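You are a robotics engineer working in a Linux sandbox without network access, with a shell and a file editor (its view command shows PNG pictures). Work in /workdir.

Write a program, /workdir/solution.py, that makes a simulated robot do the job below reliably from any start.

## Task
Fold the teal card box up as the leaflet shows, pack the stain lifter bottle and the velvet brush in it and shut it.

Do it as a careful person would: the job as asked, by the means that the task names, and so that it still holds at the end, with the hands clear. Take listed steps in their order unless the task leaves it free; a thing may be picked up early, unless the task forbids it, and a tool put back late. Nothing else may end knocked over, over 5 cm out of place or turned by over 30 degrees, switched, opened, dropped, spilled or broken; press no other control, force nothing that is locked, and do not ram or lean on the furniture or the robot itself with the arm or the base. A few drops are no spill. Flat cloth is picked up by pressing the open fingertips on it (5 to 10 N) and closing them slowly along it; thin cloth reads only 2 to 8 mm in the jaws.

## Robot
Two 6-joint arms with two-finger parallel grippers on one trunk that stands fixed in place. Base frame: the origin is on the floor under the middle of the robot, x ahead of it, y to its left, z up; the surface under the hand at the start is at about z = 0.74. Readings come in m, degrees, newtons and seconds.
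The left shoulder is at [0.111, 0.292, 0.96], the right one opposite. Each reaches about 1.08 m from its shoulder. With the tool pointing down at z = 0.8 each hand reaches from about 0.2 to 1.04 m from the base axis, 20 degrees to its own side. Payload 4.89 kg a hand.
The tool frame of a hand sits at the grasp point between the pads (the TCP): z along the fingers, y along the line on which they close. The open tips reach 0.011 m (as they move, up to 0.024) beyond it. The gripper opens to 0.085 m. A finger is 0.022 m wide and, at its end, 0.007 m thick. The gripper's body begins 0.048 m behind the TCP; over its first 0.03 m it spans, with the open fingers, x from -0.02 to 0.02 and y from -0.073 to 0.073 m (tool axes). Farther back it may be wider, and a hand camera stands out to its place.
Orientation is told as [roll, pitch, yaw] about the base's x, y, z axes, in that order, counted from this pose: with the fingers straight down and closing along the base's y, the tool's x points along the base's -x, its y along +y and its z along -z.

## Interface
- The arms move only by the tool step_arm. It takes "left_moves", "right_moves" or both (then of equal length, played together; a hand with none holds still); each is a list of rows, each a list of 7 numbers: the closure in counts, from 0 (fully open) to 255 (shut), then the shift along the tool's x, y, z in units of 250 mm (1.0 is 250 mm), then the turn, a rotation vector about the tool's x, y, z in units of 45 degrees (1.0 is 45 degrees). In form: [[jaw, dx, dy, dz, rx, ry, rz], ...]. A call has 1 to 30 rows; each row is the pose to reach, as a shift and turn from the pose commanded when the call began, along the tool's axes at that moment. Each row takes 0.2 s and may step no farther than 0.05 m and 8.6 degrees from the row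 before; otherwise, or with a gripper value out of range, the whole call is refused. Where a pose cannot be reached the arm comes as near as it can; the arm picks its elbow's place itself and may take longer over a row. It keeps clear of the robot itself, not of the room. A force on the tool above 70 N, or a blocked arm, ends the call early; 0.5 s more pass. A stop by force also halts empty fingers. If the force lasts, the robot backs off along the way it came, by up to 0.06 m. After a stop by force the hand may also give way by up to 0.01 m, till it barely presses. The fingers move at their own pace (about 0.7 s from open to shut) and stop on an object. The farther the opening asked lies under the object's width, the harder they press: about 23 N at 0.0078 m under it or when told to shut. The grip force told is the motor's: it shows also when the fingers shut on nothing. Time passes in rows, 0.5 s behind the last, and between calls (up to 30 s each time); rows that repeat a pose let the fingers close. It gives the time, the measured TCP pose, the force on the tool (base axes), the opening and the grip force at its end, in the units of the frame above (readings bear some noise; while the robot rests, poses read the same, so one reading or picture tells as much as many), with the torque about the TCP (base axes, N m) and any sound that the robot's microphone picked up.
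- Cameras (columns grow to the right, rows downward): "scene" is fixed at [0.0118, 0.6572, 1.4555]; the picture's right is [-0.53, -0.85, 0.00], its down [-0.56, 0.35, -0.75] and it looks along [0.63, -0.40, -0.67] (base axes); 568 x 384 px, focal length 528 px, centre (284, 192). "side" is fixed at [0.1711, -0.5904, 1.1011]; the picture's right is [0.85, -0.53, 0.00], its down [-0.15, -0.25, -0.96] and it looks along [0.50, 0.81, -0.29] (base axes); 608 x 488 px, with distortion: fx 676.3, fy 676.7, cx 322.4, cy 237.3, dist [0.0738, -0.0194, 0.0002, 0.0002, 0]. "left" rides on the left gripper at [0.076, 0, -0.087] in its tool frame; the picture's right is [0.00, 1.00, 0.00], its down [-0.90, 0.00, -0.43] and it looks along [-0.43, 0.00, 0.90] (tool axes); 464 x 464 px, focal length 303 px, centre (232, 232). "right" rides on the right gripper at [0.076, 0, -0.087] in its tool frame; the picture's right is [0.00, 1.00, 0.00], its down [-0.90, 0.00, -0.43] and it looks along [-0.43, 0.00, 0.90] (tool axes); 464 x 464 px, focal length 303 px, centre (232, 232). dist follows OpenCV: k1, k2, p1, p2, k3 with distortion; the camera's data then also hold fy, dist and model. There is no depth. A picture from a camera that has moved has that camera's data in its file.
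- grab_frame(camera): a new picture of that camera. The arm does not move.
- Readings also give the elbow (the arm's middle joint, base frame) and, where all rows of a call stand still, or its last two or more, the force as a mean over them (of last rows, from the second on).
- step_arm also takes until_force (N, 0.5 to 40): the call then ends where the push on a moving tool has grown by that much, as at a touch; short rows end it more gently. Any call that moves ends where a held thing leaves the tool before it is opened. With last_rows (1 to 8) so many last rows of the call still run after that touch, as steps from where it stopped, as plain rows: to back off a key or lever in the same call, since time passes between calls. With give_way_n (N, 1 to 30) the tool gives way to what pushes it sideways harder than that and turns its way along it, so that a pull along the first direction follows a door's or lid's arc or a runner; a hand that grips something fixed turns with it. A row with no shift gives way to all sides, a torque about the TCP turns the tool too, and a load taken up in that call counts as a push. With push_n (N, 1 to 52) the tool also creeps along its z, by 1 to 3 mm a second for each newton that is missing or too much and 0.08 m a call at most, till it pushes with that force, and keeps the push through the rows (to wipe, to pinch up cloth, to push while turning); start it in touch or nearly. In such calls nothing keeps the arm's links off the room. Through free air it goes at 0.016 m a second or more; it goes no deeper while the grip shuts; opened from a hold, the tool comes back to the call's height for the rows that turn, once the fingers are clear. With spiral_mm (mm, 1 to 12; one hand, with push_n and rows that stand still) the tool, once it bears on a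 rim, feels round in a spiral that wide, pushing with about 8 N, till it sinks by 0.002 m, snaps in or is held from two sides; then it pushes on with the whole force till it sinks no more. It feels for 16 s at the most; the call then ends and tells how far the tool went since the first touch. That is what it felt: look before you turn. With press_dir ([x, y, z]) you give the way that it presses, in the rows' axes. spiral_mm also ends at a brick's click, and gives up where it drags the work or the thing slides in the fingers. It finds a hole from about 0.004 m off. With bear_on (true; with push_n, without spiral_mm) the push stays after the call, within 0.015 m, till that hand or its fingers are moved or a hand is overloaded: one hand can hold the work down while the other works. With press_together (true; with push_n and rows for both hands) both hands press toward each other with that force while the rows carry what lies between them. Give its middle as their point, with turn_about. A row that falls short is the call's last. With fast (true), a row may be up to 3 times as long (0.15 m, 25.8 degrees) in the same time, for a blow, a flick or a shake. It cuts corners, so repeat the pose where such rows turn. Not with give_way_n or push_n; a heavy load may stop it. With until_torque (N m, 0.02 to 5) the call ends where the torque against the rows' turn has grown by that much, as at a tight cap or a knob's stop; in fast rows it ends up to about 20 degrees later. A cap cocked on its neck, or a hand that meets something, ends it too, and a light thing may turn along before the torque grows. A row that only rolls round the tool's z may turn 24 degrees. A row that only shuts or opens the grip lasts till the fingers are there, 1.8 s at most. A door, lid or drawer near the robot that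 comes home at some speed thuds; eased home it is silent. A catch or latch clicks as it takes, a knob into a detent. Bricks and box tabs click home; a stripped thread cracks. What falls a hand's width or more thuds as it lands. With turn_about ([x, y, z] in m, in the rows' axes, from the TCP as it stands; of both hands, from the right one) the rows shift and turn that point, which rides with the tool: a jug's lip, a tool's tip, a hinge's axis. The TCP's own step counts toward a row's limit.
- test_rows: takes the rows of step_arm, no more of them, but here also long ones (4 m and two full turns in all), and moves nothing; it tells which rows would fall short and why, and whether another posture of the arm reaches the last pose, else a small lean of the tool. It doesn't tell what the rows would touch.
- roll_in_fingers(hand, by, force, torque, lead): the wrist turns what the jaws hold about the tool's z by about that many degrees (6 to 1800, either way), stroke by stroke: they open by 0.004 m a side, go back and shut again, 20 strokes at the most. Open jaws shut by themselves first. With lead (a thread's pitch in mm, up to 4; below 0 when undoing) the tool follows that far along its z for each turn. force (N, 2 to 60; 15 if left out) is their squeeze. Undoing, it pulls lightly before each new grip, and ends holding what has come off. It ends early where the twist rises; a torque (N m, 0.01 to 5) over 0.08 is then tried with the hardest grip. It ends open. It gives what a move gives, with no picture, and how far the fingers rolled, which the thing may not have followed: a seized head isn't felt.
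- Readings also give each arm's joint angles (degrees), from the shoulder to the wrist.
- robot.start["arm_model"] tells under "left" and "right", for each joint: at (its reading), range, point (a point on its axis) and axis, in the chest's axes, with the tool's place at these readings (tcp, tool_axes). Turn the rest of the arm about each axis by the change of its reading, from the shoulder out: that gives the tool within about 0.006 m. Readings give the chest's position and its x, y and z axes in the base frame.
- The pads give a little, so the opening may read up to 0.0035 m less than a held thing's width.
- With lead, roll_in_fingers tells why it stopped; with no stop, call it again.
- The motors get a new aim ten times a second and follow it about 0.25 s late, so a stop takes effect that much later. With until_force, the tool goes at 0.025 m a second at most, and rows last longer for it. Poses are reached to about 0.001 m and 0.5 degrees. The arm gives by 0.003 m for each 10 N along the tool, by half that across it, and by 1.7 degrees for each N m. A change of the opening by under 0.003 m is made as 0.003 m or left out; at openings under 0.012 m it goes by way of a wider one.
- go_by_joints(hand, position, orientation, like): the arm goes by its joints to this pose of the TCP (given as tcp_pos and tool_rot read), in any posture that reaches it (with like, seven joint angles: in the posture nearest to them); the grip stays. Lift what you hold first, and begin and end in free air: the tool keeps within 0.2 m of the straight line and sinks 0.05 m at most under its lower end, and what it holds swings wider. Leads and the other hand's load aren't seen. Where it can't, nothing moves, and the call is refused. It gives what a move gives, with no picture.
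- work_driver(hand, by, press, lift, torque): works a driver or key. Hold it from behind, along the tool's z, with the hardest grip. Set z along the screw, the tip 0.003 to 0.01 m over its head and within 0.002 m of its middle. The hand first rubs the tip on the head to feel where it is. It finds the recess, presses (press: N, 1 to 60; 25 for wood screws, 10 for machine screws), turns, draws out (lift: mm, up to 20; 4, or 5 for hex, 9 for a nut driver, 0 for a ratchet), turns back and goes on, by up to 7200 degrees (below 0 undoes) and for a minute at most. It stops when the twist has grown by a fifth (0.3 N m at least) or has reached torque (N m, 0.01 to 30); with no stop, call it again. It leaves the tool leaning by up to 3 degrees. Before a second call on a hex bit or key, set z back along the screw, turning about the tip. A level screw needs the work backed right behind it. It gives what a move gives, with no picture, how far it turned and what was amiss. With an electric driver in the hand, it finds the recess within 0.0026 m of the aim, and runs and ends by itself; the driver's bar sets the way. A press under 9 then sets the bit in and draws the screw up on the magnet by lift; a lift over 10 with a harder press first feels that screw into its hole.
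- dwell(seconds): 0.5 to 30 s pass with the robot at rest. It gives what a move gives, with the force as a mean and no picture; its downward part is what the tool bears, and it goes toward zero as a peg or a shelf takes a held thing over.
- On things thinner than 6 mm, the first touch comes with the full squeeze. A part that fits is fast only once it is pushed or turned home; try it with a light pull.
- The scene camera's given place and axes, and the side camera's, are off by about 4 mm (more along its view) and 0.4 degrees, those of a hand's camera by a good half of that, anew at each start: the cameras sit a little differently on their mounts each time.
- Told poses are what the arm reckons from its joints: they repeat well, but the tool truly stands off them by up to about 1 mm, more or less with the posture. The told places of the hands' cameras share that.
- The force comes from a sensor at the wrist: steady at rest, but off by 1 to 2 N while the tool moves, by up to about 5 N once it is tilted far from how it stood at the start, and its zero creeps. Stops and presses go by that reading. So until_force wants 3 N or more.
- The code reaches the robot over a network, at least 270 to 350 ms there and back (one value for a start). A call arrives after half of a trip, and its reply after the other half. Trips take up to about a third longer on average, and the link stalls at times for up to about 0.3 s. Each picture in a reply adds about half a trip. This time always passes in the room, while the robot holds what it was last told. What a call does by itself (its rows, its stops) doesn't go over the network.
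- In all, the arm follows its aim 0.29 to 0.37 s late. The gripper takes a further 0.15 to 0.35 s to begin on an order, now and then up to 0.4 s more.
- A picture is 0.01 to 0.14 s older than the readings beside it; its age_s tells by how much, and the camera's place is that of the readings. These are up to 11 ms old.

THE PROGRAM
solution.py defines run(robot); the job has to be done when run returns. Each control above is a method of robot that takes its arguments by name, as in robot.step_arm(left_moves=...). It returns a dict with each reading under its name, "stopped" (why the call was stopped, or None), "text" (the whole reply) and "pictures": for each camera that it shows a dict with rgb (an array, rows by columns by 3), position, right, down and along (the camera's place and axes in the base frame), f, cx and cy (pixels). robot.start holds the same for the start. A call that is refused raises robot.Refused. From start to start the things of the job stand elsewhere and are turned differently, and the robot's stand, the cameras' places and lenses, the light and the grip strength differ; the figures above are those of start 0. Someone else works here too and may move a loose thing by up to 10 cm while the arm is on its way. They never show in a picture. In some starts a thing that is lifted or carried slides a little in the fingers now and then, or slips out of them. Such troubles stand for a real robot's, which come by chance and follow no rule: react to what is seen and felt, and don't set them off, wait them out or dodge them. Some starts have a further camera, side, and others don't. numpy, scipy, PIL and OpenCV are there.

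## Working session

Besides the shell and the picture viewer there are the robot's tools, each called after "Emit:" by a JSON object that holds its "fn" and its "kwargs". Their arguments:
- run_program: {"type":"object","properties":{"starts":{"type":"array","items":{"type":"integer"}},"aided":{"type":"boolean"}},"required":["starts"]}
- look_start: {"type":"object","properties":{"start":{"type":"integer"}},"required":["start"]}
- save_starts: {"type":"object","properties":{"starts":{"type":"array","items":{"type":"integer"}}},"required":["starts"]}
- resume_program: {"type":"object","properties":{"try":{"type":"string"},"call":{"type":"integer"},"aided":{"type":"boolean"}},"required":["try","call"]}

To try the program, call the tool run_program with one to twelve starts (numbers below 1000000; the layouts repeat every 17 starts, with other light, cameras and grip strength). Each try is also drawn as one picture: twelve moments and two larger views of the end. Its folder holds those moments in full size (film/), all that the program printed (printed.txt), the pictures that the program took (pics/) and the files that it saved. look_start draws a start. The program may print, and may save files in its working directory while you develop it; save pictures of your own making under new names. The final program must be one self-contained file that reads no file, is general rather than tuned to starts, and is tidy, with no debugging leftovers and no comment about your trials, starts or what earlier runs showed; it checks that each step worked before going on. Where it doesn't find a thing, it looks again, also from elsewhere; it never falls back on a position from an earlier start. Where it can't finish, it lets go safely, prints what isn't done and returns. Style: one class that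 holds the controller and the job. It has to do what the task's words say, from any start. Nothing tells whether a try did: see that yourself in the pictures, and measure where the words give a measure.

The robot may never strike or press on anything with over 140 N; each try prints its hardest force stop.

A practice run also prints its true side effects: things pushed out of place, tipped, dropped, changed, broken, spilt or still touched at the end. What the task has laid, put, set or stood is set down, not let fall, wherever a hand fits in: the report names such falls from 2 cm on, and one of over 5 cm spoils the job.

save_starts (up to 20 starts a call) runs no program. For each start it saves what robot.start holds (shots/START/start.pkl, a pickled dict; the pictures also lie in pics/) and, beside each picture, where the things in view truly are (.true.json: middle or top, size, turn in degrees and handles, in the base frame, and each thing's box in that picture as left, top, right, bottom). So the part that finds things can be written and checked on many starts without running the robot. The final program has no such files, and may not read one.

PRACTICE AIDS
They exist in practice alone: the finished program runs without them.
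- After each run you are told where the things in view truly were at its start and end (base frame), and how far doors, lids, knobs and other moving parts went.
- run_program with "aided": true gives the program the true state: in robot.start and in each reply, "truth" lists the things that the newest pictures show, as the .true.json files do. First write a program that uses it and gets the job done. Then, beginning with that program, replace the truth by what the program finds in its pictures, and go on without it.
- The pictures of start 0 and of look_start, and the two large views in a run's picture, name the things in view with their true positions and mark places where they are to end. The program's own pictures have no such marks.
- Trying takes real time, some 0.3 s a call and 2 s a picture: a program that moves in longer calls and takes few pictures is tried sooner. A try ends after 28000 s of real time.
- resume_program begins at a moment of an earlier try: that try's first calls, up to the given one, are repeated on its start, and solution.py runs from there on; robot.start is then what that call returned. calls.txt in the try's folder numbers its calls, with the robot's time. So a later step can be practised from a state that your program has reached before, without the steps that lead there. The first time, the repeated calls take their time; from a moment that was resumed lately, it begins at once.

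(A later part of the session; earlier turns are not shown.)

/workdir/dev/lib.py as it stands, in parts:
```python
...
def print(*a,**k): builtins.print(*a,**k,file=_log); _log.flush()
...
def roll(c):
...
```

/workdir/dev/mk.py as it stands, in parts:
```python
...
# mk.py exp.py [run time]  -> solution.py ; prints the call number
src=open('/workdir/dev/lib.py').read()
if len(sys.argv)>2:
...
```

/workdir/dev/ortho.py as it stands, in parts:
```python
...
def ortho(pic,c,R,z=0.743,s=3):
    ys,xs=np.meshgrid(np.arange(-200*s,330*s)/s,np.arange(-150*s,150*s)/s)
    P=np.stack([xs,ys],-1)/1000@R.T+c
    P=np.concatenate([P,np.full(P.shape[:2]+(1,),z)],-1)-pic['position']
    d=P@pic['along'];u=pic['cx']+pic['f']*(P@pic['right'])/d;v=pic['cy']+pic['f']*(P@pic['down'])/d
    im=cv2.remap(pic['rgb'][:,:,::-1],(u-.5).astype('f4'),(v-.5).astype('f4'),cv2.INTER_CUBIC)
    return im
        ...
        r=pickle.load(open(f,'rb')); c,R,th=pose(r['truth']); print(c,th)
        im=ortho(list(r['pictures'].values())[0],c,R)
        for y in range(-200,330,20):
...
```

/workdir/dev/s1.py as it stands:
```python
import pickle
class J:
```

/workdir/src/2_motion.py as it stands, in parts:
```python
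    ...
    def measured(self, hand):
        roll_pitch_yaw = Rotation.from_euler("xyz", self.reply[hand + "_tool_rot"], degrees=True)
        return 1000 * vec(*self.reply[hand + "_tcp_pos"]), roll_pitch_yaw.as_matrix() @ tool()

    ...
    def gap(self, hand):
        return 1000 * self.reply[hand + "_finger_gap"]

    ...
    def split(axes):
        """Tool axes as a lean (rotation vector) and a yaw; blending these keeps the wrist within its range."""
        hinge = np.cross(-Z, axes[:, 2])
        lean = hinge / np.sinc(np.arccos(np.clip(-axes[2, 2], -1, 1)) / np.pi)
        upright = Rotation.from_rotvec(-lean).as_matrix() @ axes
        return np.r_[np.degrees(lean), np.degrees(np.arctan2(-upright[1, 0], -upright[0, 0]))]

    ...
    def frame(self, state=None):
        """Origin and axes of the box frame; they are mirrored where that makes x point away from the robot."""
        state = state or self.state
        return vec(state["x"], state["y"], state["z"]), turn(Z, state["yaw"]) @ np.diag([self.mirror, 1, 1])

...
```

```bash
cd /workdir && for f in e6 e7 e8; do echo "#### $f"; cat dev/$f.py | cut -c1-220; done; for r in 010 011 012; do echo "== $r"; cut -c1-170 runs/${r}_start4/log.txt | head -24; done
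```

```text
#### e6
def run(robot):
    c=Box(robot) if 'left_tcp_pos' in robot.start else None
    F,B=c.F,c.B
    RV=tool([0,0,-1],[-1,0,0]); RY=tool([0,0,-1],[0,-1,0]); of=(-11,0,24.2)
    P=lambda a,b:V(0,-79.1-a,b)
    c.go(F,[P(108,50)],RY,of)
    c.go(F,[P(108,8),P(108,-0.5)],RY,of)
    c.go(F,[P(93,-0.5)],RY,of,v=5.5,tag='pushed')
    for pts in ([(91,12),(87,24)],[(81,33)],[(75,38)]):
        c.go(F,[P(*p) for p in pts],RY,of,v=5,tag='curl')
    c.dwell(1)
    c.go(F,[P(87,28),P(106,22),P(106,2)],RY,of,v=10,tag='off'); c.retrue()
    c.snap('side','s4')
    arc=lambda t,r=90,d=12:P(r*cd(t),max(2,1.5+r*sd(t)-d))
    for t0,t1 in ((8,25),(25,45),(45,65),(65,85),(85,100)):
        c.go(F,[arc(t) for t in np.linspace(t0,t1,6)[1:]],RY,of,tag=f'up {t1}')
    c.snap('side','s5')
    for p in ((-30,68),(-40,58),(-45,50)):
        c.go(F,[P(*p)],RY,of,v=5,tag='over')
    c.snap('side','s6')
#### e7
def run(robot):
    c=Box(robot); F,B=c.F,c.B
    RV=tool([0,0,-1],[-1,0,0]); of=(-11,0,24.2)
    hinge=V(-91.4,-10,0); out=V(-1,0,0); P=lambda a,b:hinge+out*a+Z*b
    c.cmd[F]=c.W(P(35*cd(141)+1.5*sd(141),1.5+35*sd(141)-1.5*cd(141)),RV,of)
    r=37
    arc=lambda t:P(r*cd(t)+1.5*sd(t),1.5+r*sd(t)-1.5*cd(t))
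    for t in (148,154,160,166):
        c.go(F,[arc(t)],RV,of,n=3,tag=f'to {t}')
    c.dwell(3); c.show('held',F,of); c.snap('side','s1')
    c.go(F,[arc(t) for t in np.linspace(166,50,8)[1:]]+[P(40,65)],RV,of,tag='free')
    c.dwell(3); c.show('rest',F,of); c.snap('side','s2')
#### e8
def run(robot):
    c=Box(robot); F,B=c.F,c.B
    c.lift(F,[-91.4,-10,0],[-1,0,0],48,RV,(-11,0,24.2),156,push=11,hold=3)
    c.retrue()
    c.go(F,[[-100,-50,70],[100,-50,70]],RV)
    c.lift(F,[91.4,-10,0],[1,0,0],48,RV,(11,0,24.2),156,push=11,hold=3)
    c.retrue()
    ears(c,F,-1); frontup(c); c.snap('side','r0'); roll(c)
== 010
box [0.6321 0.2758 0.74  ] -174.5605123119805
F          t   4.5 at [  0.1 -50.3   2.4] F [-2.4  0.2  8.4] g 0.0  | [0.632, 0.276, 0.741] -175.0 0
B          t   4.5 at [ -0.2 219.7   2.6] F [-2.2  1.2  8.2] g 0.0  | [0.632, 0.276, 0.741] -175.0 0
F          t   7.5 at [  2.  -51.2   2.3] F [ 2.5 -1.   7.3] g 0.0  | [0.611, 0.265, 0.741] -178.0 0
B          t   7.5 at [  1.9 219.2   2.8] F [ 2.9 -1.   7.3] g 0.0  | [0.611, 0.265, 0.741] -178.0 0
hold       t  13.9 at [-0.3 49.8 -0.3] F [-9.7  4.9 29.5] g 0.0  | [0.611, 0.265, 0.741] -178.0 0
lifted     t  18.7 at [-122.   -11.2   30.3] F [-19.2  -3.9   8.9] g 0.0 rs=39.6 | [0.617, 0.265, 0.741] -179.0 0
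off        t  20.4 at [-143.7   -9.9    2.3] F [-0.4 -0.   0.4] g 0.0 rs=15.0 | [0.617, 0.265, 0.741] -179.0 0
over       t  24.1 at [-66.6 -10.5  27.3] F [-4.   1.6  3.7] g 0.0 rbe=-0.8 rs=134.7 | [0.617, 0.265, 0.741] -179.0 0
free       t  26.3 at [-127.7  -10.5   64.7] F [-0.2  0.2 -0.5] g 0.0 rbe=-1.0 rfe=-1.0 rs=68.4 | [0.617, 0.265, 0.741] -179.0 0
lifted     t  34.6 at [116.  -10.4  28.1] F [-0.1 -0.   0.1] g 0.0 ls=8.0 rbe=-1.0 rfe=-1.0 rs=68.3 | [0.612, 0.265, 0.741] -178.0 0
off        t  36.3 at [143.8 -10.5   2. ] F [-0.8  0.1  0.1] g 0.0 ls=8.0 rbe=-1.0 rfe=-1.0 rs=68.3 | [0.612, 0.265, 0.741] -178.0 0
over       t  40.0 at [ 67.5 -10.4  27.8] F [2.9 0.3 2.6] g 0.0 ls=133.8 rbe=-1.0 rs=68.3 | [0.612, 0.265, 0.741] -178.0 0
held       t  48.8 at [ 67.3 -10.6  27.3] F [2.7 0.2 2.9] g 0.0 ls=134.6 rbe=-1.0 rs=68.3 | [0.612, 0.266, 0.741] -178.0 0
free       t  51.0 at [127.2  -9.9  64.6] F [-0.6 -0.1 -0.9] g 0.0 lbe=-0.8 ls=79.4 rbe=-1.0 rfe=-1.0 rs=68.3 | [0.612, 0.266, 0.741] -178.0 0
hold       t  51.0 at [-0.6 50.4 -0.1] F [-5.8  2.5 28.1] g 0.0 lbe=-0.8 ls=79.4 rbe=-1.0 rfe=-1.0 rs=68.3 | [0.612, 0.266, 0.741] -178.0 0
ear 45     t  55.4 at [  74.  -115.4   15.4] F [ 0.2 -0.6 -0.1] g 0.0 lfe=44.0 ls=91.6 rbe=-1.0 rfe=-1.0 rs=68.3 | [0.612, 0.266, 0.741] -178.0 0
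ear 90     t  57.3 at [ 52.  -89.8  15.8] F [ 0.1 -1.1 -0.2] g 0.0 lfe=91.6 ls=91.0 rbe=-1.0 rfe=-1.0 rs=68.2 | [0.612, 0.266, 0.741] -178.0 0
ear 125    t  59.2 at [ 52.3 -63.3  15.4] F [-0.4 -0.7 -0.1] g 0.0 lfe=127.5 ls=82.6 rbe=-1.0 rfe=-1.0 rs=68.2 | [0.612, 0.266, 0.741] -178.0 0
ear 155    t  61.1 at [ 64.3 -43.6  15.9] F [-1.1 -0.3 -0.7] g 0.0 lfe=154.0 ls=75.0 rbe=-1.0 rfe=-1.0 rs=68.2 | [0.612, 0.266, 0.741] -178.0 0
ear free   t  63.8 at [  64.  -108.3   74.8] F [-0.6  0.8 -0.8] g 0.0 lfe=79.6 ls=74.8 rbe=-1.0 rfe=-1.0 rs=68.2 | [0.612, 0.266, 0.741] -178.0 0
  stop: stopped in row 7 (left hand): the force on the tool passed its limit at 70 N (the readings are from after the stop); the commanded pose is now the mea
ear 45     t  68.9 at [ -72.8 -114.1   15.8] F [-1.   0.1 -1.1] g 0.0 lfe=79.3 ls=74.8 rbe=-1.0 rfe=10.9 rs=76.3 | [0.626, 0.248, 0.741] 172.0 0
ear 90     t  70.8 at [-51.6 -88.   16.3] F [-1.1 -2.1 -0.7] g 0.0 lfe=79.3 ls=74.8 rbe=-0.9 rfe=75.9 rs=91.1 | [0.627, 0.248, 0.741] 172.0 0
== 011
box [0.6321 0.2758 0.74  ] -174.5605123119805
F          t   4.5 at [  0.2 -50.4   2.5] F [-1.   0.4  3.6] g 0.0  | [0.632, 0.276, 0.741] -175.0 0
B          t   4.5 at [ -0.2 219.7   2.6] F [-2.2  0.9  5.3] g 0.0  | [0.632, 0.276, 0.741] -175.0 0
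F          t   6.2 at [  0.7 -51.1   2.4] F [ 1.8 -0.5  4.7] g 0.0  | [0.615, 0.267, 0.741] -176.0 0
B          t   6.2 at [ -0.1 219.7   2.9] F [ 1.4 -1.1  4.8] g 0.0  | [0.615, 0.267, 0.741] -176.0 0
hold       t  12.7 at [ 0.1 50.  -0.3] F [-10.9   6.8  36.1] g 0.0  | [0.615, 0.267, 0.741] -176.0 0
lifted     t  18.4 at [-122.9  -11.6   29.2] F [-22.   -4.4  10.6] g 0.0 rs=38.3 | [0.621, 0.268, 0.741] -177.0 0
off        t  20.1 at [-142.7  -10.     1.4] F [-0.6  0.2  0.3] g 0.0 rs=14.3 | [0.621, 0.268, 0.741] -177.0 0
over       t  23.8 at [-66.3 -10.5  25.9] F [-6.7  0.8  5.3] g 0.0 rbe=-3.7 rfe=-3.7 rs=136.9 | [0.621, 0.268, 0.741] -177.0 0
held       t  27.6 at [-65.8 -10.4  25.5] F [-5.6  0.5  4.4] g 0.0 rbe=-6.9 rfe=-6.9 rs=137.9 | [0.621, 0.268, 0.741] -177.0 0
free       t  29.7 at [-127.   -10.5   64.8] F [-0.7 -0.2 -0.6] g 0.0 rs=78.5 | [0.621, 0.268, 0.741] -177.0 0
lifted     t  38.2 at [121.  -12.4  33. ] F [16.3 -5.1  8.5] g 0.0 ls=43.7 rs=78.4 | [0.615, 0.268, 0.741] -176.0 0
off        t  40.8 at [143.  -10.5   1. ] F [-0.4  0.3 -0.5] g 0.0 ls=17.8 rs=78.4 | [0.615, 0.268, 0.741] -176.0 0
over       t  44.5 at [ 67.3 -10.5  27. ] F [3.8 0.5 4.8] g 0.0 lbe=-1.5 lfe=-1.4 ls=135.3 rs=78.4 | [0.615, 0.268, 0.741] -176.0 0
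held       t  70.3 at [ 67.1 -10.8  26.6] F [ 3.2 -0.5  4.3] g 0.0 lbe=-3.6 lfe=-3.6 ls=136.3 rs=78.4 | [0.616, 0.269, 0.741] -176.0 0
free       t  72.4 at [127.4 -10.8  64.3] F [-0.2 -0.  -0.5] g 0.0 lbe=-1.0 lfe=-1.0 ls=81.1 rs=78.4 | [0.616, 0.269, 0.741] -176.0 0
hold       t  72.4 at [-0.2 49.8 -0.3] F [-5.7  2.7 33.6] g 0.0 lbe=-1.0 lfe=-1.0 ls=81.1 rs=78.4 | [0.616, 0.269, 0.741] -176.0 0
ear        t  78.0 at [ 59.3 -49.8  15.1] F [-0.7 -0.5 -0.5] g 0.0 lbe=-1.0 lfe=145.8 ls=80.7 rs=78.4 | [0.616, 0.269, 0.741] -176.0 0
ear free   t  83.1 at [  64.6 -109.1   75.1] F [-0.4  0.6 -0.7] g 0.0 lbe=-1.0 lfe=81.9 ls=78.5 rs=78.4 | [0.616, 0.269, 0.741] -176.0 0
ear        t  89.2 at [-58.4 -49.5  15.3] F [ 0.4 -0.4 -0.5] g 0.0 lbe=-1.0 lfe=81.9 ls=78.5 rfe=144.8 rs=77.4 | [0.616, 0.269, 0.741] -176.0 0
ear free   t  94.4 at [ -64.  -108.9   74.9] F [-0.5  0.4 -0.7] g 0.0 lbe=-1.0 lfe=81.9 ls=78.5 rfe=81.4 rs=76.3 | [0.616, 0.269, 0.741] -176.0 0
{'left': array([-0.    ,  0.0002, -0.0005]), 'right': array([-0.0018, -0.0013, -0.0194])}
pushed     t 100.8 at [   0.4 -177.7   -0.5] F [ -1.2 -14.5   0. ] g 0.0 lbe=-1.0 lfe=81.9 ls=78.5 rfe=81.4 rs=76.3 | [0.616, 0.269, 0.741] -176.0 0
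lifted     t 102.5 at [   0.5 -173.7   19.3] F [ -2.1 -12.5   1.7] g 0.0 fw=2.0 iw=9.6 lbe=-1.0 lfe=81.9 ls=78.5 rfe=81.4 rs=76.3 wt=9.9 | [0.616, 0.268, 0.741] -176.0 0
== 012
box [0.6161 0.2687 0.74  ] -175.93171084860404
pushed     t 103.1 at [   0.2 -178.7   -0.3] F [  0.  -18.7   0.2] g 0.0 lbe=-1.0 lfe=81.8 ls=78.5 rfe=81.3 rs=76.3 | [0.616, 0.267, 0.741] -176.0 0
curl       t 105.3 at [   0.7 -171.6   25.2] F [ -1.4 -14.1   3.3] g 0.0 iw=15.4 lbe=-1.0 lfe=81.8 ls=78.5 rfe=81.3 rs=76.3 wt=15.7 | [0.617, 0.267, 0.741] -176.0 0
curl       t 106.8 at [   0.8 -164.4   35.1] F [ -1.2 -12.    5. ] g 0.0 iw=27.5 lbe=-1.0 lfe=81.8 ls=78.5 rfe=81.3 rs=76.3 wt=18.5 | [0.617, 0.267, 0.741] -176.0 0
curl       t 108.1 at [   0.9 -156.8   41.3] F [-1.4 -9.   6.7] g 0.0 iw=39.7 lbe=-1.0 lfe=81.8 ls=78.5 rfe=81.3 rs=76.3 wt=18.5 | [0.617, 0.267, 0.741] -176.0 0
off        t 112.2 at [  -0.2 -184.8    2.1] F [-0.3  0.3  0.1] g 0.0 iw=18.5 lbe=-1.0 lfe=81.8 ls=78.5 rfe=81.3 rs=76.3 wt=6.6 | [0.617, 0.267, 0.741] -176.0 0
up 25      t 114.6 at [   0.4 -160.9   27.8] F [-0.2 -2.9 -0.3] g 0.0 fw=8.3 iw=32.6 lbe=-1.0 lfe=81.8 ls=78.5 rfe=81.3 rs=76.3 wt=13.9 | [0.617, 0.267, 0.741] -176.0 0
up 45      t 116.5 at [  -0.1 -142.5   53. ] F [-0.6 -1.8 -0.7] g 0.0 fw=24.4 iw=33.8 lbe=-1.0 lfe=81.8 ls=78.5 rfe=81.3 rs=76.3 wt=15.9 | [0.617, 0.267, 0.741] -176.0 0
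up 65      t 118.4 at [   0.3 -117.8   71.2] F [-0.2 -2.8  0. ] g 0.0 fw=43.3 iw=33.4 lbe=-1.0 lfe=81.8 ls=78.5 rfe=81.3 rs=76.3 wt=15.9 | [0.617, 0.267, 0.741] -176.0 0
up 85      t 120.4 at [  0.2 -87.3  79.6] F [-0.7 -2.1  2.2] g 0.0 fw=67.1 iw=33.1 lbe=-1.0 lfe=83.3 ls=78.0 rfe=82.5 rs=75.9 wt=15.8 | [0.617, 0.267, 0.741] -176.0 0
up 100     t 122.3 at [ -0.3 -63.9  78.8] F [-0.3 -1.3  1.7] g 0.0 fw=85.4 iw=31.3 lbe=-1.0 lfe=88.4 ls=77.7 rfe=88.2 rs=75.4 wt=14.6 | [0.617, 0.267, 0.741] -176.0 0
over       t 124.5 at [  0.1 -49.8  69.7] F [-0.1 -3.1  3.5] g 0.0 fw=94.5 iw=36.9 lbe=-1.0 lfe=112.3 ls=77.5 rfe=108.4 rs=75.7 wt=19.5 | [0.617, 0.267, 0.741] -176.0 0
over       t 126.0 at [  0.4 -40.   61. ] F [-0.2 -3.9  5.6] g 0.0 fw=96.6 iw=39.3 lbe=-1.0 lfe=124.2 ls=75.4 rfe=119.7 rs=75.0 wt=33.7 | [0.617, 0.267, 0.741] -176.0 0
over       t 127.3 at [  0.9 -38.   58.9] F [ -4.5 -13.4  20.9] g 0.0 fw=96.9 iw=39.3 lbe=-1.0 lfe=123.9 ls=75.0 rfe=121.8 rs=76.0 wt=35.7 | [0.617, 0.267, 0.741] -176.0 
```

```bash
cd /workdir && head -20 dev/e5.py | cut -c1-240; grep -n "def run" -A14 runs/010_start4/solution.py | cut -c1-240; for r in 015 016 017 018 019 020; do echo "== $r"; cut -c1-190 runs/${r}_start4/log.txt | head -3; done
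```

```text
def run(robot):
    c=Box(robot); F,B=c.F,c.B
    RV=tool([0,0,-1],[-1,0,0]); oh=(0,7,24.2)
    c.play({F:c.way(F,[[0,-50,150],[0,-50,10]],RV,j=255),B:c.way(B,[[0,220,150],[0,220,10]],RV,j=255)})
    c.play({F:c.way(F,[[0,-50,1]],RV,n=3),B:c.way(B,[[0,220,1]],RV,n=3)}); c.show('F',F);c.show('B',B)
    c.setpose([0.60,0.26],180)
    c.play({F:c.way(F,[[0,-50,1]],RV,n=4),B:c.way(B,[[0,220,1]],RV,n=4)}); c.show('F',F);c.show('B',B)
    RH=tool([0,-sd(30),-cd(30)],[-1,0,0])
    c.play({F:c.way(F,[[0,-50,70],[-150,-10,70]],RV),B:c.way(B,[[0,220,50]],RV)}); c.retrue()
    c.snap('side','s0')
    c.go(B,[[0,50,30],[0,50,6]],RH,oh); c.go(B,[[0,50,-20]],RH,oh,n=4,tag='hold')
    c.retrue()
    c.lift(F,[-91.4,-10,0],[-1,0,0],48,RV,(-11,0,24.2),141,hold=3)
    c.retrue()
    c.go(F,[[-100,-50,70],[100,-50,70]],RV)
    c.lift(F,[91.4,-10,0],[1,0,0],48,RV,(11,0,24.2),141,push=12,hold=25)
    c.retrue(); c.show('hold',B,oh)
    for sg in (1,-1):
        def E(a,r=42,d=13): return [sg*(94+r*-sd(a)+d*cd(a)),-75.7-r*cd(a)-d*sd(a),16]
        c.go(F,[[sg*130,-118,70],[sg*130,-118,16]],RV)
93:def run(robot):
94-    c=Box(robot); F,B=c.F,c.B
95-    RV=tool([0,0,-1],[-1,0,0]); oh=(0,7,24.2)
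96-    RB=tool([0,-sd(15),-cd(15)],[-1,0,0]); RFr=tool([0,sd(15),-cd(15)],[-1,0,0])
97-    c.play({F:c.way(F,[[0,-50,150],[0,-50,10]],RV,j=255),B:c.way(B,[[0,220,150],[0,220,10]],RV,j=255)})
98-    c.play({F:c.way(F,[[0,-50,-1]],RV,n=3),B:c.way(B,[[0,220,-1]],RV,n=3)}); c.show('F',F);c.show('B',B)
99-    c.setpose([0.60,0.26],180)
100-    c.play({F:c.way(F,[[0,-50,-1]],RV,n=10),B:c.way(B,[[0,220,-1]],RV,n=10)}); c.show('F',F);c.show('B',B)
101-    RH=tool([0,-sd(30),-cd(30)],[-1,0,0])
102-    c.play({F:c.way(F,[[0,-50,70],[-150,-10,70]],RV),B:c.way(B,[[0,220,50]],RV)}); c.retrue()
103-    c.snap('side','s0')
104-    c.go(B,[[0,50,30],[0,50,6]],RH,oh); c.go(B,[[0,50,-16]],RH,oh,n=4,tag='hold')
105-    c.retrue()
106-    c.lift(F,[-91.4,-10,0],[-1,0,0],48,RV,(-11,0,24.2),138,hold=0)
107-    c.retrue()
== 015
box [0.618  0.2668 0.74  ] -176.445729567081
[  0.     -52.2404  29.5266]
g36        t 108.7 at [  0.9 -65.1  29. ] F [-0.7  8.8  9.8] g 0.0423 fw=89.5 iw=115.5 lbe=-10.9 lfe=89.5 ls=84.2 rbe=-25.1 rfe=89.5 rs=84.2 wt=18.9 | [0.618, 0.267, 0.741] -176.0 0
== 016
box [0.6175 0.2674 0.74  ] -176.0350576061821
z15        t 122.5 at [  1.2 -76.2  19.4] F [-0.7 -2.1  8.9] g 0.0091 fw=90.5 iw=120.1 lbe=-10.9 lfe=90.0 ls=87.8 rbe=-25.1 rfe=90.0 rs=87.8 wt=59.2 | [0.618, 0.267, 0.741] -176.0 0
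z10        t 124.0 at [  1.4 -76.2  18.7] F [-2.6 -2.8 18.5] g 0.0091 fw=90.5 iw=119.5 lbe=-10.9 lfe=90.0 ls=87.9 rbe=-25.1 rfe=90.0 rs=87.9 wt=60.0 | [0.618, 0.267, 0.741] -176.0 0
== 017
box [0.6178 0.2663 0.74  ] -176.419680857704
straddle   t  97.2 at [  -0.2 -149.    68.4] F [-0.3 -0.  -0.5] g 0.0178 fw=47.0 iw=21.9 lbe=-10.9 lfe=91.3 ls=79.9 rbe=-25.1 rfe=90.6 rs=82.7 wt=3.4 | [0.618, 0.267, 0.741] -176.0 0
level      t 100.5 at [  0.  -48.   59.6] F [-2.9  0.4  5.4] g 0.0178 fw=91.3 iw=64.6 lbe=-10.9 lfe=95.4 ls=79.8 rbe=-25.1 rfe=97.9 rs=82.5 wt=17.6 | [0.618, 0.267, 0.741] -176.0 0
== 018
box [0.6175 0.2674 0.74  ] -176.0350576061821
above      t 123.3 at [ 65.1 -66.7  63.8] F [-1.5 19.8  4. ] g 0.0 bw=-1.6 fw=90.5 iw=120.0 lbe=-10.9 lfe=90.0 ls=87.8 rbe=-25.1 rfe=90.0 rs=87.8 wt=59.4 | [0.619, 0.27, 0.745] -175.0 2
z52        t 124.8 at [ 66.7 -66.9  59.2] F [-2.8 20.7 13.2] g 0.0 bw=-1.6 fw=90.5 iw=119.7 lbe=-10.9 lfe=90.0 ls=87.9 rbe=-25.1 rfe=90.0 rs=87.9 wt=59.7 | [0.619, 0.27, 0.744] -175.0 2
== 019
box [0.6178 0.2663 0.74  ] -176.419680857704
nudge      t 101.0 at [ 92.  -49.8  32.2] F [ 5.5  2.2 -0.6] g 0.0 fw=47.0 iw=21.9 lbe=-10.9 lfe=91.3 ls=91.9 rbe=-25.1 rfe=90.6 rs=82.7 wt=3.4 | [0.618, 0.267, 0.741] -176.0 0
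nudged     t 102.5 at [110.6 -50.1 110. ] F [-0.6  0.2 -0.6] g 0.0 fw=47.0 iw=21.9 lbe=-10.9 lfe=91.3 ls=83.5 rbe=-25.1 rfe=90.6 rs=82.7 wt=3.4 | [0.618, 0.267, 0.741] -176.0 0
== 020
box [0.6178 0.2661 0.74  ] -176.42853470052646
nudged     t  91.9 at [110.4 -50.3  80. ] F [-0.6  0.7 -0.7] g 0.0 fw=0.8 lbe=-11.0 lfe=91.3 ls=83.5 rbe=-25.1 rfe=90.6 rs=82.7 wt=3.2 | [0.618, 0.266, 0.741] -176.0 0
nudged     t  96.3 at [-109.3  -50.1   80.6] F [-0.   0.7 -0.7] g 0.0 fw=0.8 lbe=-10.9 lfe=91.3 ls=83.5 rbe=-25.1 rfe=90.6 rs=86.9 wt=3.2 | [0.618, 0.267, 0.741] -176.0 0
```

```bash
cd /workdir && cat > src/0_head.py <<'E'
"""Fold a roll-end card box, pack a bottle and a brush in it and shut it.

Lengths are in mm, angles in degrees and forces in N. The box frame has its origin on the table under the
middle of the box's floor, y toward the lid and x away from the robot (the blank is symmetric in x).
"""
import re

import cv2
import numpy as np
from scipy.spatial.transform import Rotation

HANDS = ("left", "right")
X, Y, Z = np.eye(3)


def vec(*parts):
    return np.array(parts, float)


def sin(angle):
    return np.sin(np.radians(angle))


def cos(angle):
    return np.cos(np.radians(angle))


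def turn(axis, angle):
    """Rotation matrix about a unit axis."""
    cross = np.array([[0, -axis[2], axis[1]], [axis[2], 0, -axis[0]], [-axis[1], axis[0], 0]])
    return np.eye(3) + sin(angle) * cross + (1 - cos(angle)) * cross @ cross


def tool(yaw=0.0, lean=0.0):
    """Tool axes. Yaw 0 has the camera toward -x, 90 toward -y; a positive lean tips the wrist toward +y."""
    return turn(X, -lean) @ turn(Z, yaw) @ np.diag([-1.0, 1.0, -1.0])


def tip(x=0.0, y=0.0, gap=9.7):
    """A point on the end of the fingers in tool axes; they reach farther as they close."""
    return vec(x, y, np.sqrt(57.5 ** 2 - (gap / 2 - 5.6) ** 2) - 33)


def both_sides(*half):
    """A symmetric outline from its corners at x > 0."""
    return [*half, *[(-x, y) for x, y in half[::-1]]]


# The flat blank. Each panel: its parent, a point of its crease, the way out from the crease, its outline.
PANELS = {
    "floor": (None, (0, 0), Y, both_sides((91.4, -79.1), (91.4, 79.1))),
    "front wall": ("floor", (0, -79.1), -Y, both_sides((91.4, -127.2), (91.4, -79.1))),
    "wall top": ("front wall", (0, -127.2), -Y, both_sides((87, -133.9), (87, -127.2))),
    "inner wall": ("wall top", (0, -133.9), -Y, both_sides(
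        (32, -179), (32, -182.5), (68, -182.5), (68, -179), (87, -179), (87, -133.9))),
    "back wall": ("floor", (0, 79.1), Y, both_sides((91.4, 79.1), (91.4, 127))),
    "lid": ("back wall", (0, 127), Y, both_sides((87, 127), (87, 275.1))),
    "flap": ("lid", (0, 275.1), Y, both_sides((82, 275.1), (70, 313.5))),
}
SIDES = {"near": -1, "far": 1}
for which, sign in SIDES.items():
    for part, (parent, crease, way, corners) in {
        "side": ("floor", (91.4, 0), X, [(91.4, -75.7), (139.4, -75.7), (139.4, 75.7), (91.4, 75.7)]),
        "front ear": (which + " side", (0, -75.7), -Y,
                      [(94, -134.5), (128, -134.5), (137.5, -115), (137.5, -75.7), (94, -75.7)]),
        "back ear": (which + " side", (0, 75.7), Y, [(94, 75.7), (137.5, 75.7), (137.5, 110.5), (128, 130), (94, 130)]),
        "wing": ("lid", (87, 0), X, [(87, 133), (104, 141), (118, 157), (125.5, 176), (125.5, 250), (87, 265)]),
    }.items():
        PANELS[f"{which} {part}"] = (parent, (sign * crease[0], crease[1]), way * [sign, 1, 1],
                                     [(sign * x, y) for x, y in corners[::sign]])
CARD = 3.0
TABLE = 740.0
E
cat > src/3_vision.py <<'E'

    # ------------------------------------------------------------------ pictures

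    def photo(self, hand):
        """A picture from a hand's camera. Its label is 1 on teal card, -1 on the room and 0 on the robot."""
        picture = self.robot.grab_frame(camera=hand)["pictures"][hand]
        view = {"hand": hand, "place": 1000 * vec(*picture["position"]), "f": picture["f"],
                "axes": np.array([picture["right"], picture["down"], picture["along"]], float),
                "centre": vec(picture["cx"], picture["cy"]) - 0.5, "rgb": picture["rgb"].astype(np.float32)}
        clear = np.ones(view["rgb"].shape[:2], np.uint8)
        place, axes = self.measured(hand)
        half, end = self.gap(hand) / 2, tip(gap=max(self.gap(hand), 9.7))[2]
        for side in (-1, 1):
            finger = [(x * wide, side * y, z) for x in (-1, 1) for wide, y, z in (
                (13, half - 2, end + 2), (13, half + 16, end + 2), (20, half + 34, end - 45), (22, 76, -45),
                (22, half - 2, -45))]
            pixels = self.project(view, vec(*finger) @ axes.T + place)
            cv2.fillConvexPoly(clear, cv2.convexHull(pixels.astype(np.int32)), 0)
        red, green, _ = cv2.split(cv2.GaussianBlur(view["rgb"], (0, 0), 1))
        card, room = green > 1.3 * red + 6, (green < 1.05 * red) & (red > 75)
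        view.update(clear=clear.astype(np.float32), teal=view["rgb"][..., 1] - view["rgb"][..., 0],
                    label=(card.astype(np.float32) - room) * clear)
        return view

    def camera(self, view, state=None):
        """Place and axes of a view's camera, with the error of its mount taken out."""
        error = vec(*[(state or self.state).get((view["hand"], i), 0) for i in range(6)])
        axes = Rotation.from_rotvec(error[3:], degrees=True).as_matrix() @ view["axes"]
        return view["place"] + error[:3] @ view["axes"], axes

    def project(self, view, points, state=None):
        place, axes = self.camera(view, state)
        local = (points - place) @ axes.T
        return view["centre"] + view["f"] * local[..., :2] / np.maximum(local[..., 2:], 5)

    @staticmethod
    def sample(image, pixels):
        """An image's values at a two-dimensional array of pixels; 0 outside it."""
        return cv2.remap(image, pixels.astype(np.float32), None, cv2.INTER_LINEAR)

    # ------------------------------------------------------------------ finding the box

    def placed(self, state):
        """For each panel, the matrix and shift that take its flat points to the base frame."""
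        origin, basis = self.frame(state)
        out = {None: (basis, origin)}
        for name, (parent, crease, way, _) in PANELS.items():
            axes, shift = out[parent]
            fold, pivot = turn((way[1], -way[0], 0), state.get(name, 0)), vec(*crease, CARD / 2)
            out[name] = axes @ fold, shift + axes @ (pivot - fold @ pivot)
        return out

    def faces(self, view, state):
        """For each panel, the corners (on the flat blank) and pixels of the face that the camera sees."""
        eye, placed, out = self.camera(view, state)[0], self.placed(state), {}
        for name, (*_, corners) in PANELS.items():
            axes, shift = placed[name]
            flat = np.c_[corners, np.full(len(corners), CARD * (axes[:, 2] @ (eye - shift) > CARD / 2))]
            out[name] = flat, self.project(view, flat @ axes.T + shift, state)
        return out

    def silhouette(self, view, state):
        mask = np.zeros(view["label"].shape, np.float32)
        for _, pixels in self.faces(view, state).values():
            cv2.fillPoly(mask, [np.round(8 * pixels).astype(np.int32)], 1, shift=3)
        return mask

    def agreement(self, views, state):
        """Teal pixels less pixels of the room that the box would cover."""
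        return sum(float((self.silhouette(view, state) * view["label"]).sum()) for view in views)

    def search(self, views, reach, swing):
        """Shift and turn the box, as it is folded, to where it covers the most teal."""
        placed, points = self.placed(self.state), []
        grid = np.mgrid[-135:140:18, -178:314:18].reshape(2, -1).T
        for name, (*_, corners) in PANELS.items():
            inside = [(*p, CARD) for p in grid.tolist() if cv2.pointPolygonTest(np.float32(corners), p, False) > 0]
            points += [placed[name][0] @ p + placed[name][1] for p in inside]
        for step, reach, swing in ((10, reach, swing), (3, 9, 4.5)):
            origin, best = self.frame()[0], (-np.inf,)
            shifts = np.mgrid[-reach:reach + 1:step, -reach:reach + 1:step, 0:1].reshape(3, -1).T
            for angle in np.arange(-swing, swing + 1, step / 2):
                turned = (points - origin) @ turn(Z, angle).T + origin
                score = sum(self.sample(view["label"], self.project(view, turned + shifts[:, None])).sum(1)
                            for view in views)
                if score.max() > best[0]:
                    best = score.max(), shifts[score.argmax()], angle, turned
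            _, shift, angle, turned = best
            points = turned + shift
            self.state.update(x=origin[0] + shift[0], y=origin[1] + shift[1], yaw=self.state["yaw"] + angle)

    def edges(self, view, band):
        """Match points of the box's outline with teal edges at most band pixels away.

        Gives the points as (panel, place on the flat blank), their pixels' outward normals, the pixels of
        the edges found, and how many points lay in clear view.
        """
        mask, points, pixels, normals = self.silhouette(view, self.state), [], [], []
        placed = self.placed(self.state)
        for name, (flat, corners) in self.faces(view, self.state).items():
            sense = np.sign(cv2.contourArea(np.float32(corners), True))
            for a, b, along in zip(flat, np.roll(flat, -1, 0), np.roll(corners, -1, 0) - corners):
                count = int(min(np.linalg.norm(b - a) / 3, np.linalg.norm(along) / 5))
                for share in np.linspace(0, 1, count + 2)[1:-1]:
                    points.append((name, a + share * (b - a)))
                    pixels.append(placed[name][0] @ points[-1][1] + placed[name][1])
                    normals.append(sense * vec(along[1], -along[0]) / np.linalg.norm(along))
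        pixels, normals = self.project(view, np.array(pixels)), np.array(normals)
        offsets = np.arange(-band - 3, band + 3.1, 0.5)
        lines = pixels[:, None] + offsets[:, None] * normals[:, None]
        covered, label = self.sample(mask, lines), self.sample(view["label"], lines)
        usable = ((covered[:, (offsets > 2) & (offsets < 6)].max(1) < 0.5) & (covered[:, offsets == -3][:, 0] > 0.5)
                  & (self.sample(view["clear"], lines)[:, abs(offsets) < 5].min(1) > 0.9))
        teal = self.sample(cv2.GaussianBlur(view["teal"], (0, 0), 0.8), lines)
        drop = (teal[:, 5:-7] - teal[:, 7:-5]) * (label[:, :-12] > 0.5) * (label[:, 12:] < -0.5)
        inner, rows = offsets[6:-6], np.arange(len(points))
        peak = np.argmax(drop * (1 - 0.3 * abs(inner) / band), 1)
        weight = np.maximum(drop - 0.5 * drop[rows, peak][:, None], 0) * (abs(inner - inner[peak][:, None]) < 2.1)
        found = usable & (drop[rows, peak] > 8)
        shift = (weight @ inner)[found] / weight.sum(1)[found]
        hidden = label[:, abs(offsets) < 6].min(1) > -0.5
        hidden &= label[:, abs(offsets) < 6].mean(1) < 0.9
        return ([p for p, ok in zip(points, found) if ok], normals[found], pixels[found] + shift[:, None] * normals[found],
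                int((usable & ~hidden).sum()))

    def fit(self, views, spread, bands=(12, 7, 4, 3, 3)):
        """Fit the entries of the state named in spread (each with its likely error) to the teal edges.

        Returns the smallest share of the visible outline that lies on an edge, among the views.
        """
        keys, scale = list(spread), vec(*spread.values())
        prior = vec(*[self.state.get(key, 0) for key in keys])
        for band in bands:
            matches = [self.edges(view, band) for view in views]

            def misses(values):
                state = {**self.state, **dict(zip(keys, values))}
                placed, out = self.placed(state), []
                for view, (points, normals, targets, _) in zip(views, matches):
                    places = np.reshape([placed[name][0] @ p + placed[name][1] for name, p in points], (-1, 3))
                    out.append(((self.project(view, places, state) - targets) * normals).sum(1))
                return np.concatenate(out)

            values = vec(*[self.state.get(key, 0) for key in keys])
            miss = misses(values)
            slope = np.stack([(misses(values + 0.01 * unit) - miss) / 0.01 for unit in np.eye(len(keys))], 1)
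            step = np.zeros(len(keys))
            for _ in range(6):
                weight = 0.3 / (1 + ((miss + slope @ step) / (band / 4)) ** 2) ** 2
                step = -np.linalg.solve(slope.T @ (weight[:, None] * slope) + np.diag(scale ** -2.0),
                                        slope.T @ (weight * miss) + (values - prior) / scale ** 2)
            self.state.update(zip(keys, values + step))
        close = np.split(abs(miss + slope @ step) < 1.5, np.cumsum([len(match[0]) for match in matches]))
        shares = [hits.sum() / match[3] for hits, match in zip(close, matches) if match[3] > 25]
        return min(shares, default=0)
E
cat > dev/off.py <<'E'
# offline harness: builds class J from src parts
import sys,pickle,glob,time
sys.path.insert(0,'/workdir/dev')
from ortho import pose as truepose
src=open('/workdir/src/0_head.py').read()+'\n\nclass J:\n'+''.join(open(f).read() for f in sorted(glob.glob('/workdir/src/[2-8]_*.py')))
exec(compile(src,'src','exec'),globals())
np.set_printoptions(precision=2,suppress=True,linewidth=200)
class Fake:
    def grab_frame(s,camera): return {'pictures':{camera:s.pic}}
def mkview(c,h,pic,meas,gap):
    c.robot=Fake(); c.robot.pic=pic; c.measured=lambda h:meas; c.gap=lambda h:gap
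    return c.photo(h)
def overlay(c,v,band=3,sc=2):
    im=v['rgb'][:,:,::-1].astype('u1').copy(); im[v['clear']==0]//=2; im[v['clear']==0,2]+=60
    im=cv2.resize(im,None,fx=sc,fy=sc,interpolation=cv2.INTER_CUBIC)
    for n,(f,p) in c.faces(v,c.state).items(): cv2.polylines(im,[np.round(((p+.5)*sc-.5)*8).astype('i4')],True,(255,0,255),1,cv2.LINE_AA,3)
    for p in c.edges(v,band)[2]: cv2.circle(im,tuple(np.round((p+.5)*sc-.5).astype(int)),1,(0,0,255),-1)
    return im
def tile(ims,cols,out='/workdir/dev/a.png'):
    ims=list(ims)
    while len(ims)%cols: ims.append(ims[0]*0)
    cv2.imwrite(out,np.vstack([np.hstack(ims[k:k+cols]) for k in range(0,len(ims),cols)]))
E
cat > dev/t1.py <<'E'
from off import *
R={}
for st in (0,2,9,13):
    D=pickle.load(open(f'/workdir/runs/036_start{st}/views.pkl','rb'))
    c=J(); c.state={}; V=[mkview(c,h,p,m,85.3) for h,p,t,m in D]
    T={t['name']:t for d in D for t in d[2]}; o,_,yaw=truepose(T.values()); o=o*1000
    c.mirror=1 if cos(yaw)>0 else -1
    c.state=dict(x=o[0]+25,y=o[1]-17,z=740,yaw=yaw+70)
    t=time.time(); c.search(V[:2],40,180); print(st,'search',round(time.time()-t,1),vec(c.state['x']-o[0],c.state['y']-o[1],(c.state['yaw']-yaw+180)%360-180))
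    sp=dict(x=10,y=10,yaw=5); 
    for h in HANDS:
        for i in range(6): sp[h,i]=2.5 if i<3 else .25
    t=time.time(); q=c.fit(V,sp); print('  fit',round(time.time()-t,1),round(q,2),vec(c.state['x']-o[0],c.state['y']-o[1],(c.state['yaw']-yaw+180)%360-180),[vec(*[c.state[h,i] for i in range(6)]) for h in HANDS])
    for v in V:
        P,N,G,n=c.edges(v,4); pl=c.placed(c.state)
        for (name,p),nn,g in zip(P,N,G):
            w=pl[name][0]@p+pl[name][1]; u=c.project(v,w)
            cs=np.array(PANELS[name][3],float); 
            k=int(np.argmin([np.linalg.norm(p[:2]-a)+np.linalg.norm(p[:2]-b)-np.linalg.norm(a-b) for a,b in zip(cs,np.roll(cs,-1,0))]))
            a,b=cs[k],cs[(k+1)%len(cs)]; e=(b-a)/np.linalg.norm(b-a); out=vec(e[1],-e[0],0)
            s=(c.project(v,w+pl[name][0]@out)-u)@nn
            if a[0]+b[0]<0: a,b=b*[-1,1],a*[-1,1]
            R.setdefault((name.replace('near ','').replace('far ',''),tuple(a),tuple(b)),[]).append((np.linalg.norm([abs(p[0])-a[0],p[1]-a[1]])/np.linalg.norm(b-a),(g-u)@nn/s))
    if st==13: tile([overlay(c,v,sc=1.3) for v in V],3)
for k,v in R.items():
    v=np.array(v); f=np.polyfit(v[:,0],v[:,1],1) if v[:,0].std()>.05 else (0,v[:,1].mean()); print(k[0],np.array(k[1]),np.array(k[2]),len(v),vec(f[1],f[0]+f[1],v[:,1].std()))
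E
cd dev && python3 t1.py
```

```text
0 search 0.3 [-2.  0.  0.]
  fit 1.2 0.85 [-0.7   0.91 -0.18] [array([ 2.53, -1.99,  0.42, -0.14,  0.01, -0.02]), array([ 1.49,  1.28, -2.19,  0.07,  0.1 , -0.18])]
2 search 0.3 [-2. -4.  0.]
  fit 0.9 0.75 [-0.59 -1.84 -0.02] [array([ 1.42,  0.24,  3.59,  0.05,  0.13, -0.  ]), array([ 1.35, -1.8 , -0.46,  0.03, -0.04, -0.19])]
9 search 0.3 [-1. -3.  0.]
  fit 0.9 0.7 [ 0.3  -0.87  0.04] [array([-0.13, -3.16,  7.  ,  0.1 ,  0.06, -0.04]), array([-0.35, -0.06,  0.91,  0.14, -0.09, -0.19])]
13 search 0.3 [-2. -1.  0.]
  fit 0.9 0.84 [ 0.17  0.27 -0.08] [array([ 0.14, -0.75,  0.58, -0.11, -0.15, -0.17]), array([ 0.84,  0.48,  4.61,  0.02, -0.03, -0.19])]
lid [ 87. 127.] [ 87.  275.1] 59 [0.72 1.19 0.96]
lid [ 87.  275.1] [-87.  275.1] 13 [0.09 0.09 0.85]
flap [ 82.  275.1] [ 70.  313.5] 137 [-0.32  0.31  0.47]
flap [ 70.  313.5] [-70.  313.5] 270 [0.27 0.61 0.7 ]
wing [125.5 250. ] [ 87. 265.] 172 [2.18 2.45 0.52]
back ear [137.5  75.7] [137.5 110.5] 166 [-0.15 -0.04  0.26]
back ear [137.5 110.5] [128. 130.] 92 [-0.07 -0.48  0.48]
back ear [128. 130.] [ 94. 130.] 158 [0.17 0.36 0.64]
wing [104. 141.] [118. 157.] 96 [ 0.43 -1.18  0.68]
wing [118. 157.] [125.5 176. ] 92 [-1.23  0.62  0.67]
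wing [125.5 176. ] [125.5 250. ] 357 [1.05 1.05 0.44]
inner wall [  32.  -182.5] [  68.  -182.5] 108 [0.58 0.53 1.08]
inner wall [  68. -179.] [  87. -179.] 47 [1.13 0.88 1.1 ]
inner wall [  87. -179.] [  87.  -133.9] 124 [-1.4   1.48  0.81]
inner wall [ -32. -179.] [  32. -179.] 100 [0.89 1.09 1.07]
side [139.4 -75.7] [139.4  75.7] 771 [-0.12 -0.12  0.3 ]
front ear [ 137.5 -115. ] [137.5 -75.7] 131 [-0.06 -0.18  0.3 ]
front ear [ 128.  -134.5] [ 137.5 -115. ] 60 [0.16 0.35 0.65]
front ear [  94.  -134.5] [ 128.  -134.5] 101 [1.14 1.29 1.07]
wing [ 87. 133.] [104. 141.] 64 [1.84 0.78 0.62]
back wall [ 91.4 127. ] [-91.4 127. ] 1 [0.17 0.17 0.  ]
wall top [  87.  -133.9] [  87.  -127.2] 9 [1.62 1.62 0.18]
front ear [ 94.  -75.7] [  94.  -134.5] 7 [-0.89 -0.89  0.28]
```

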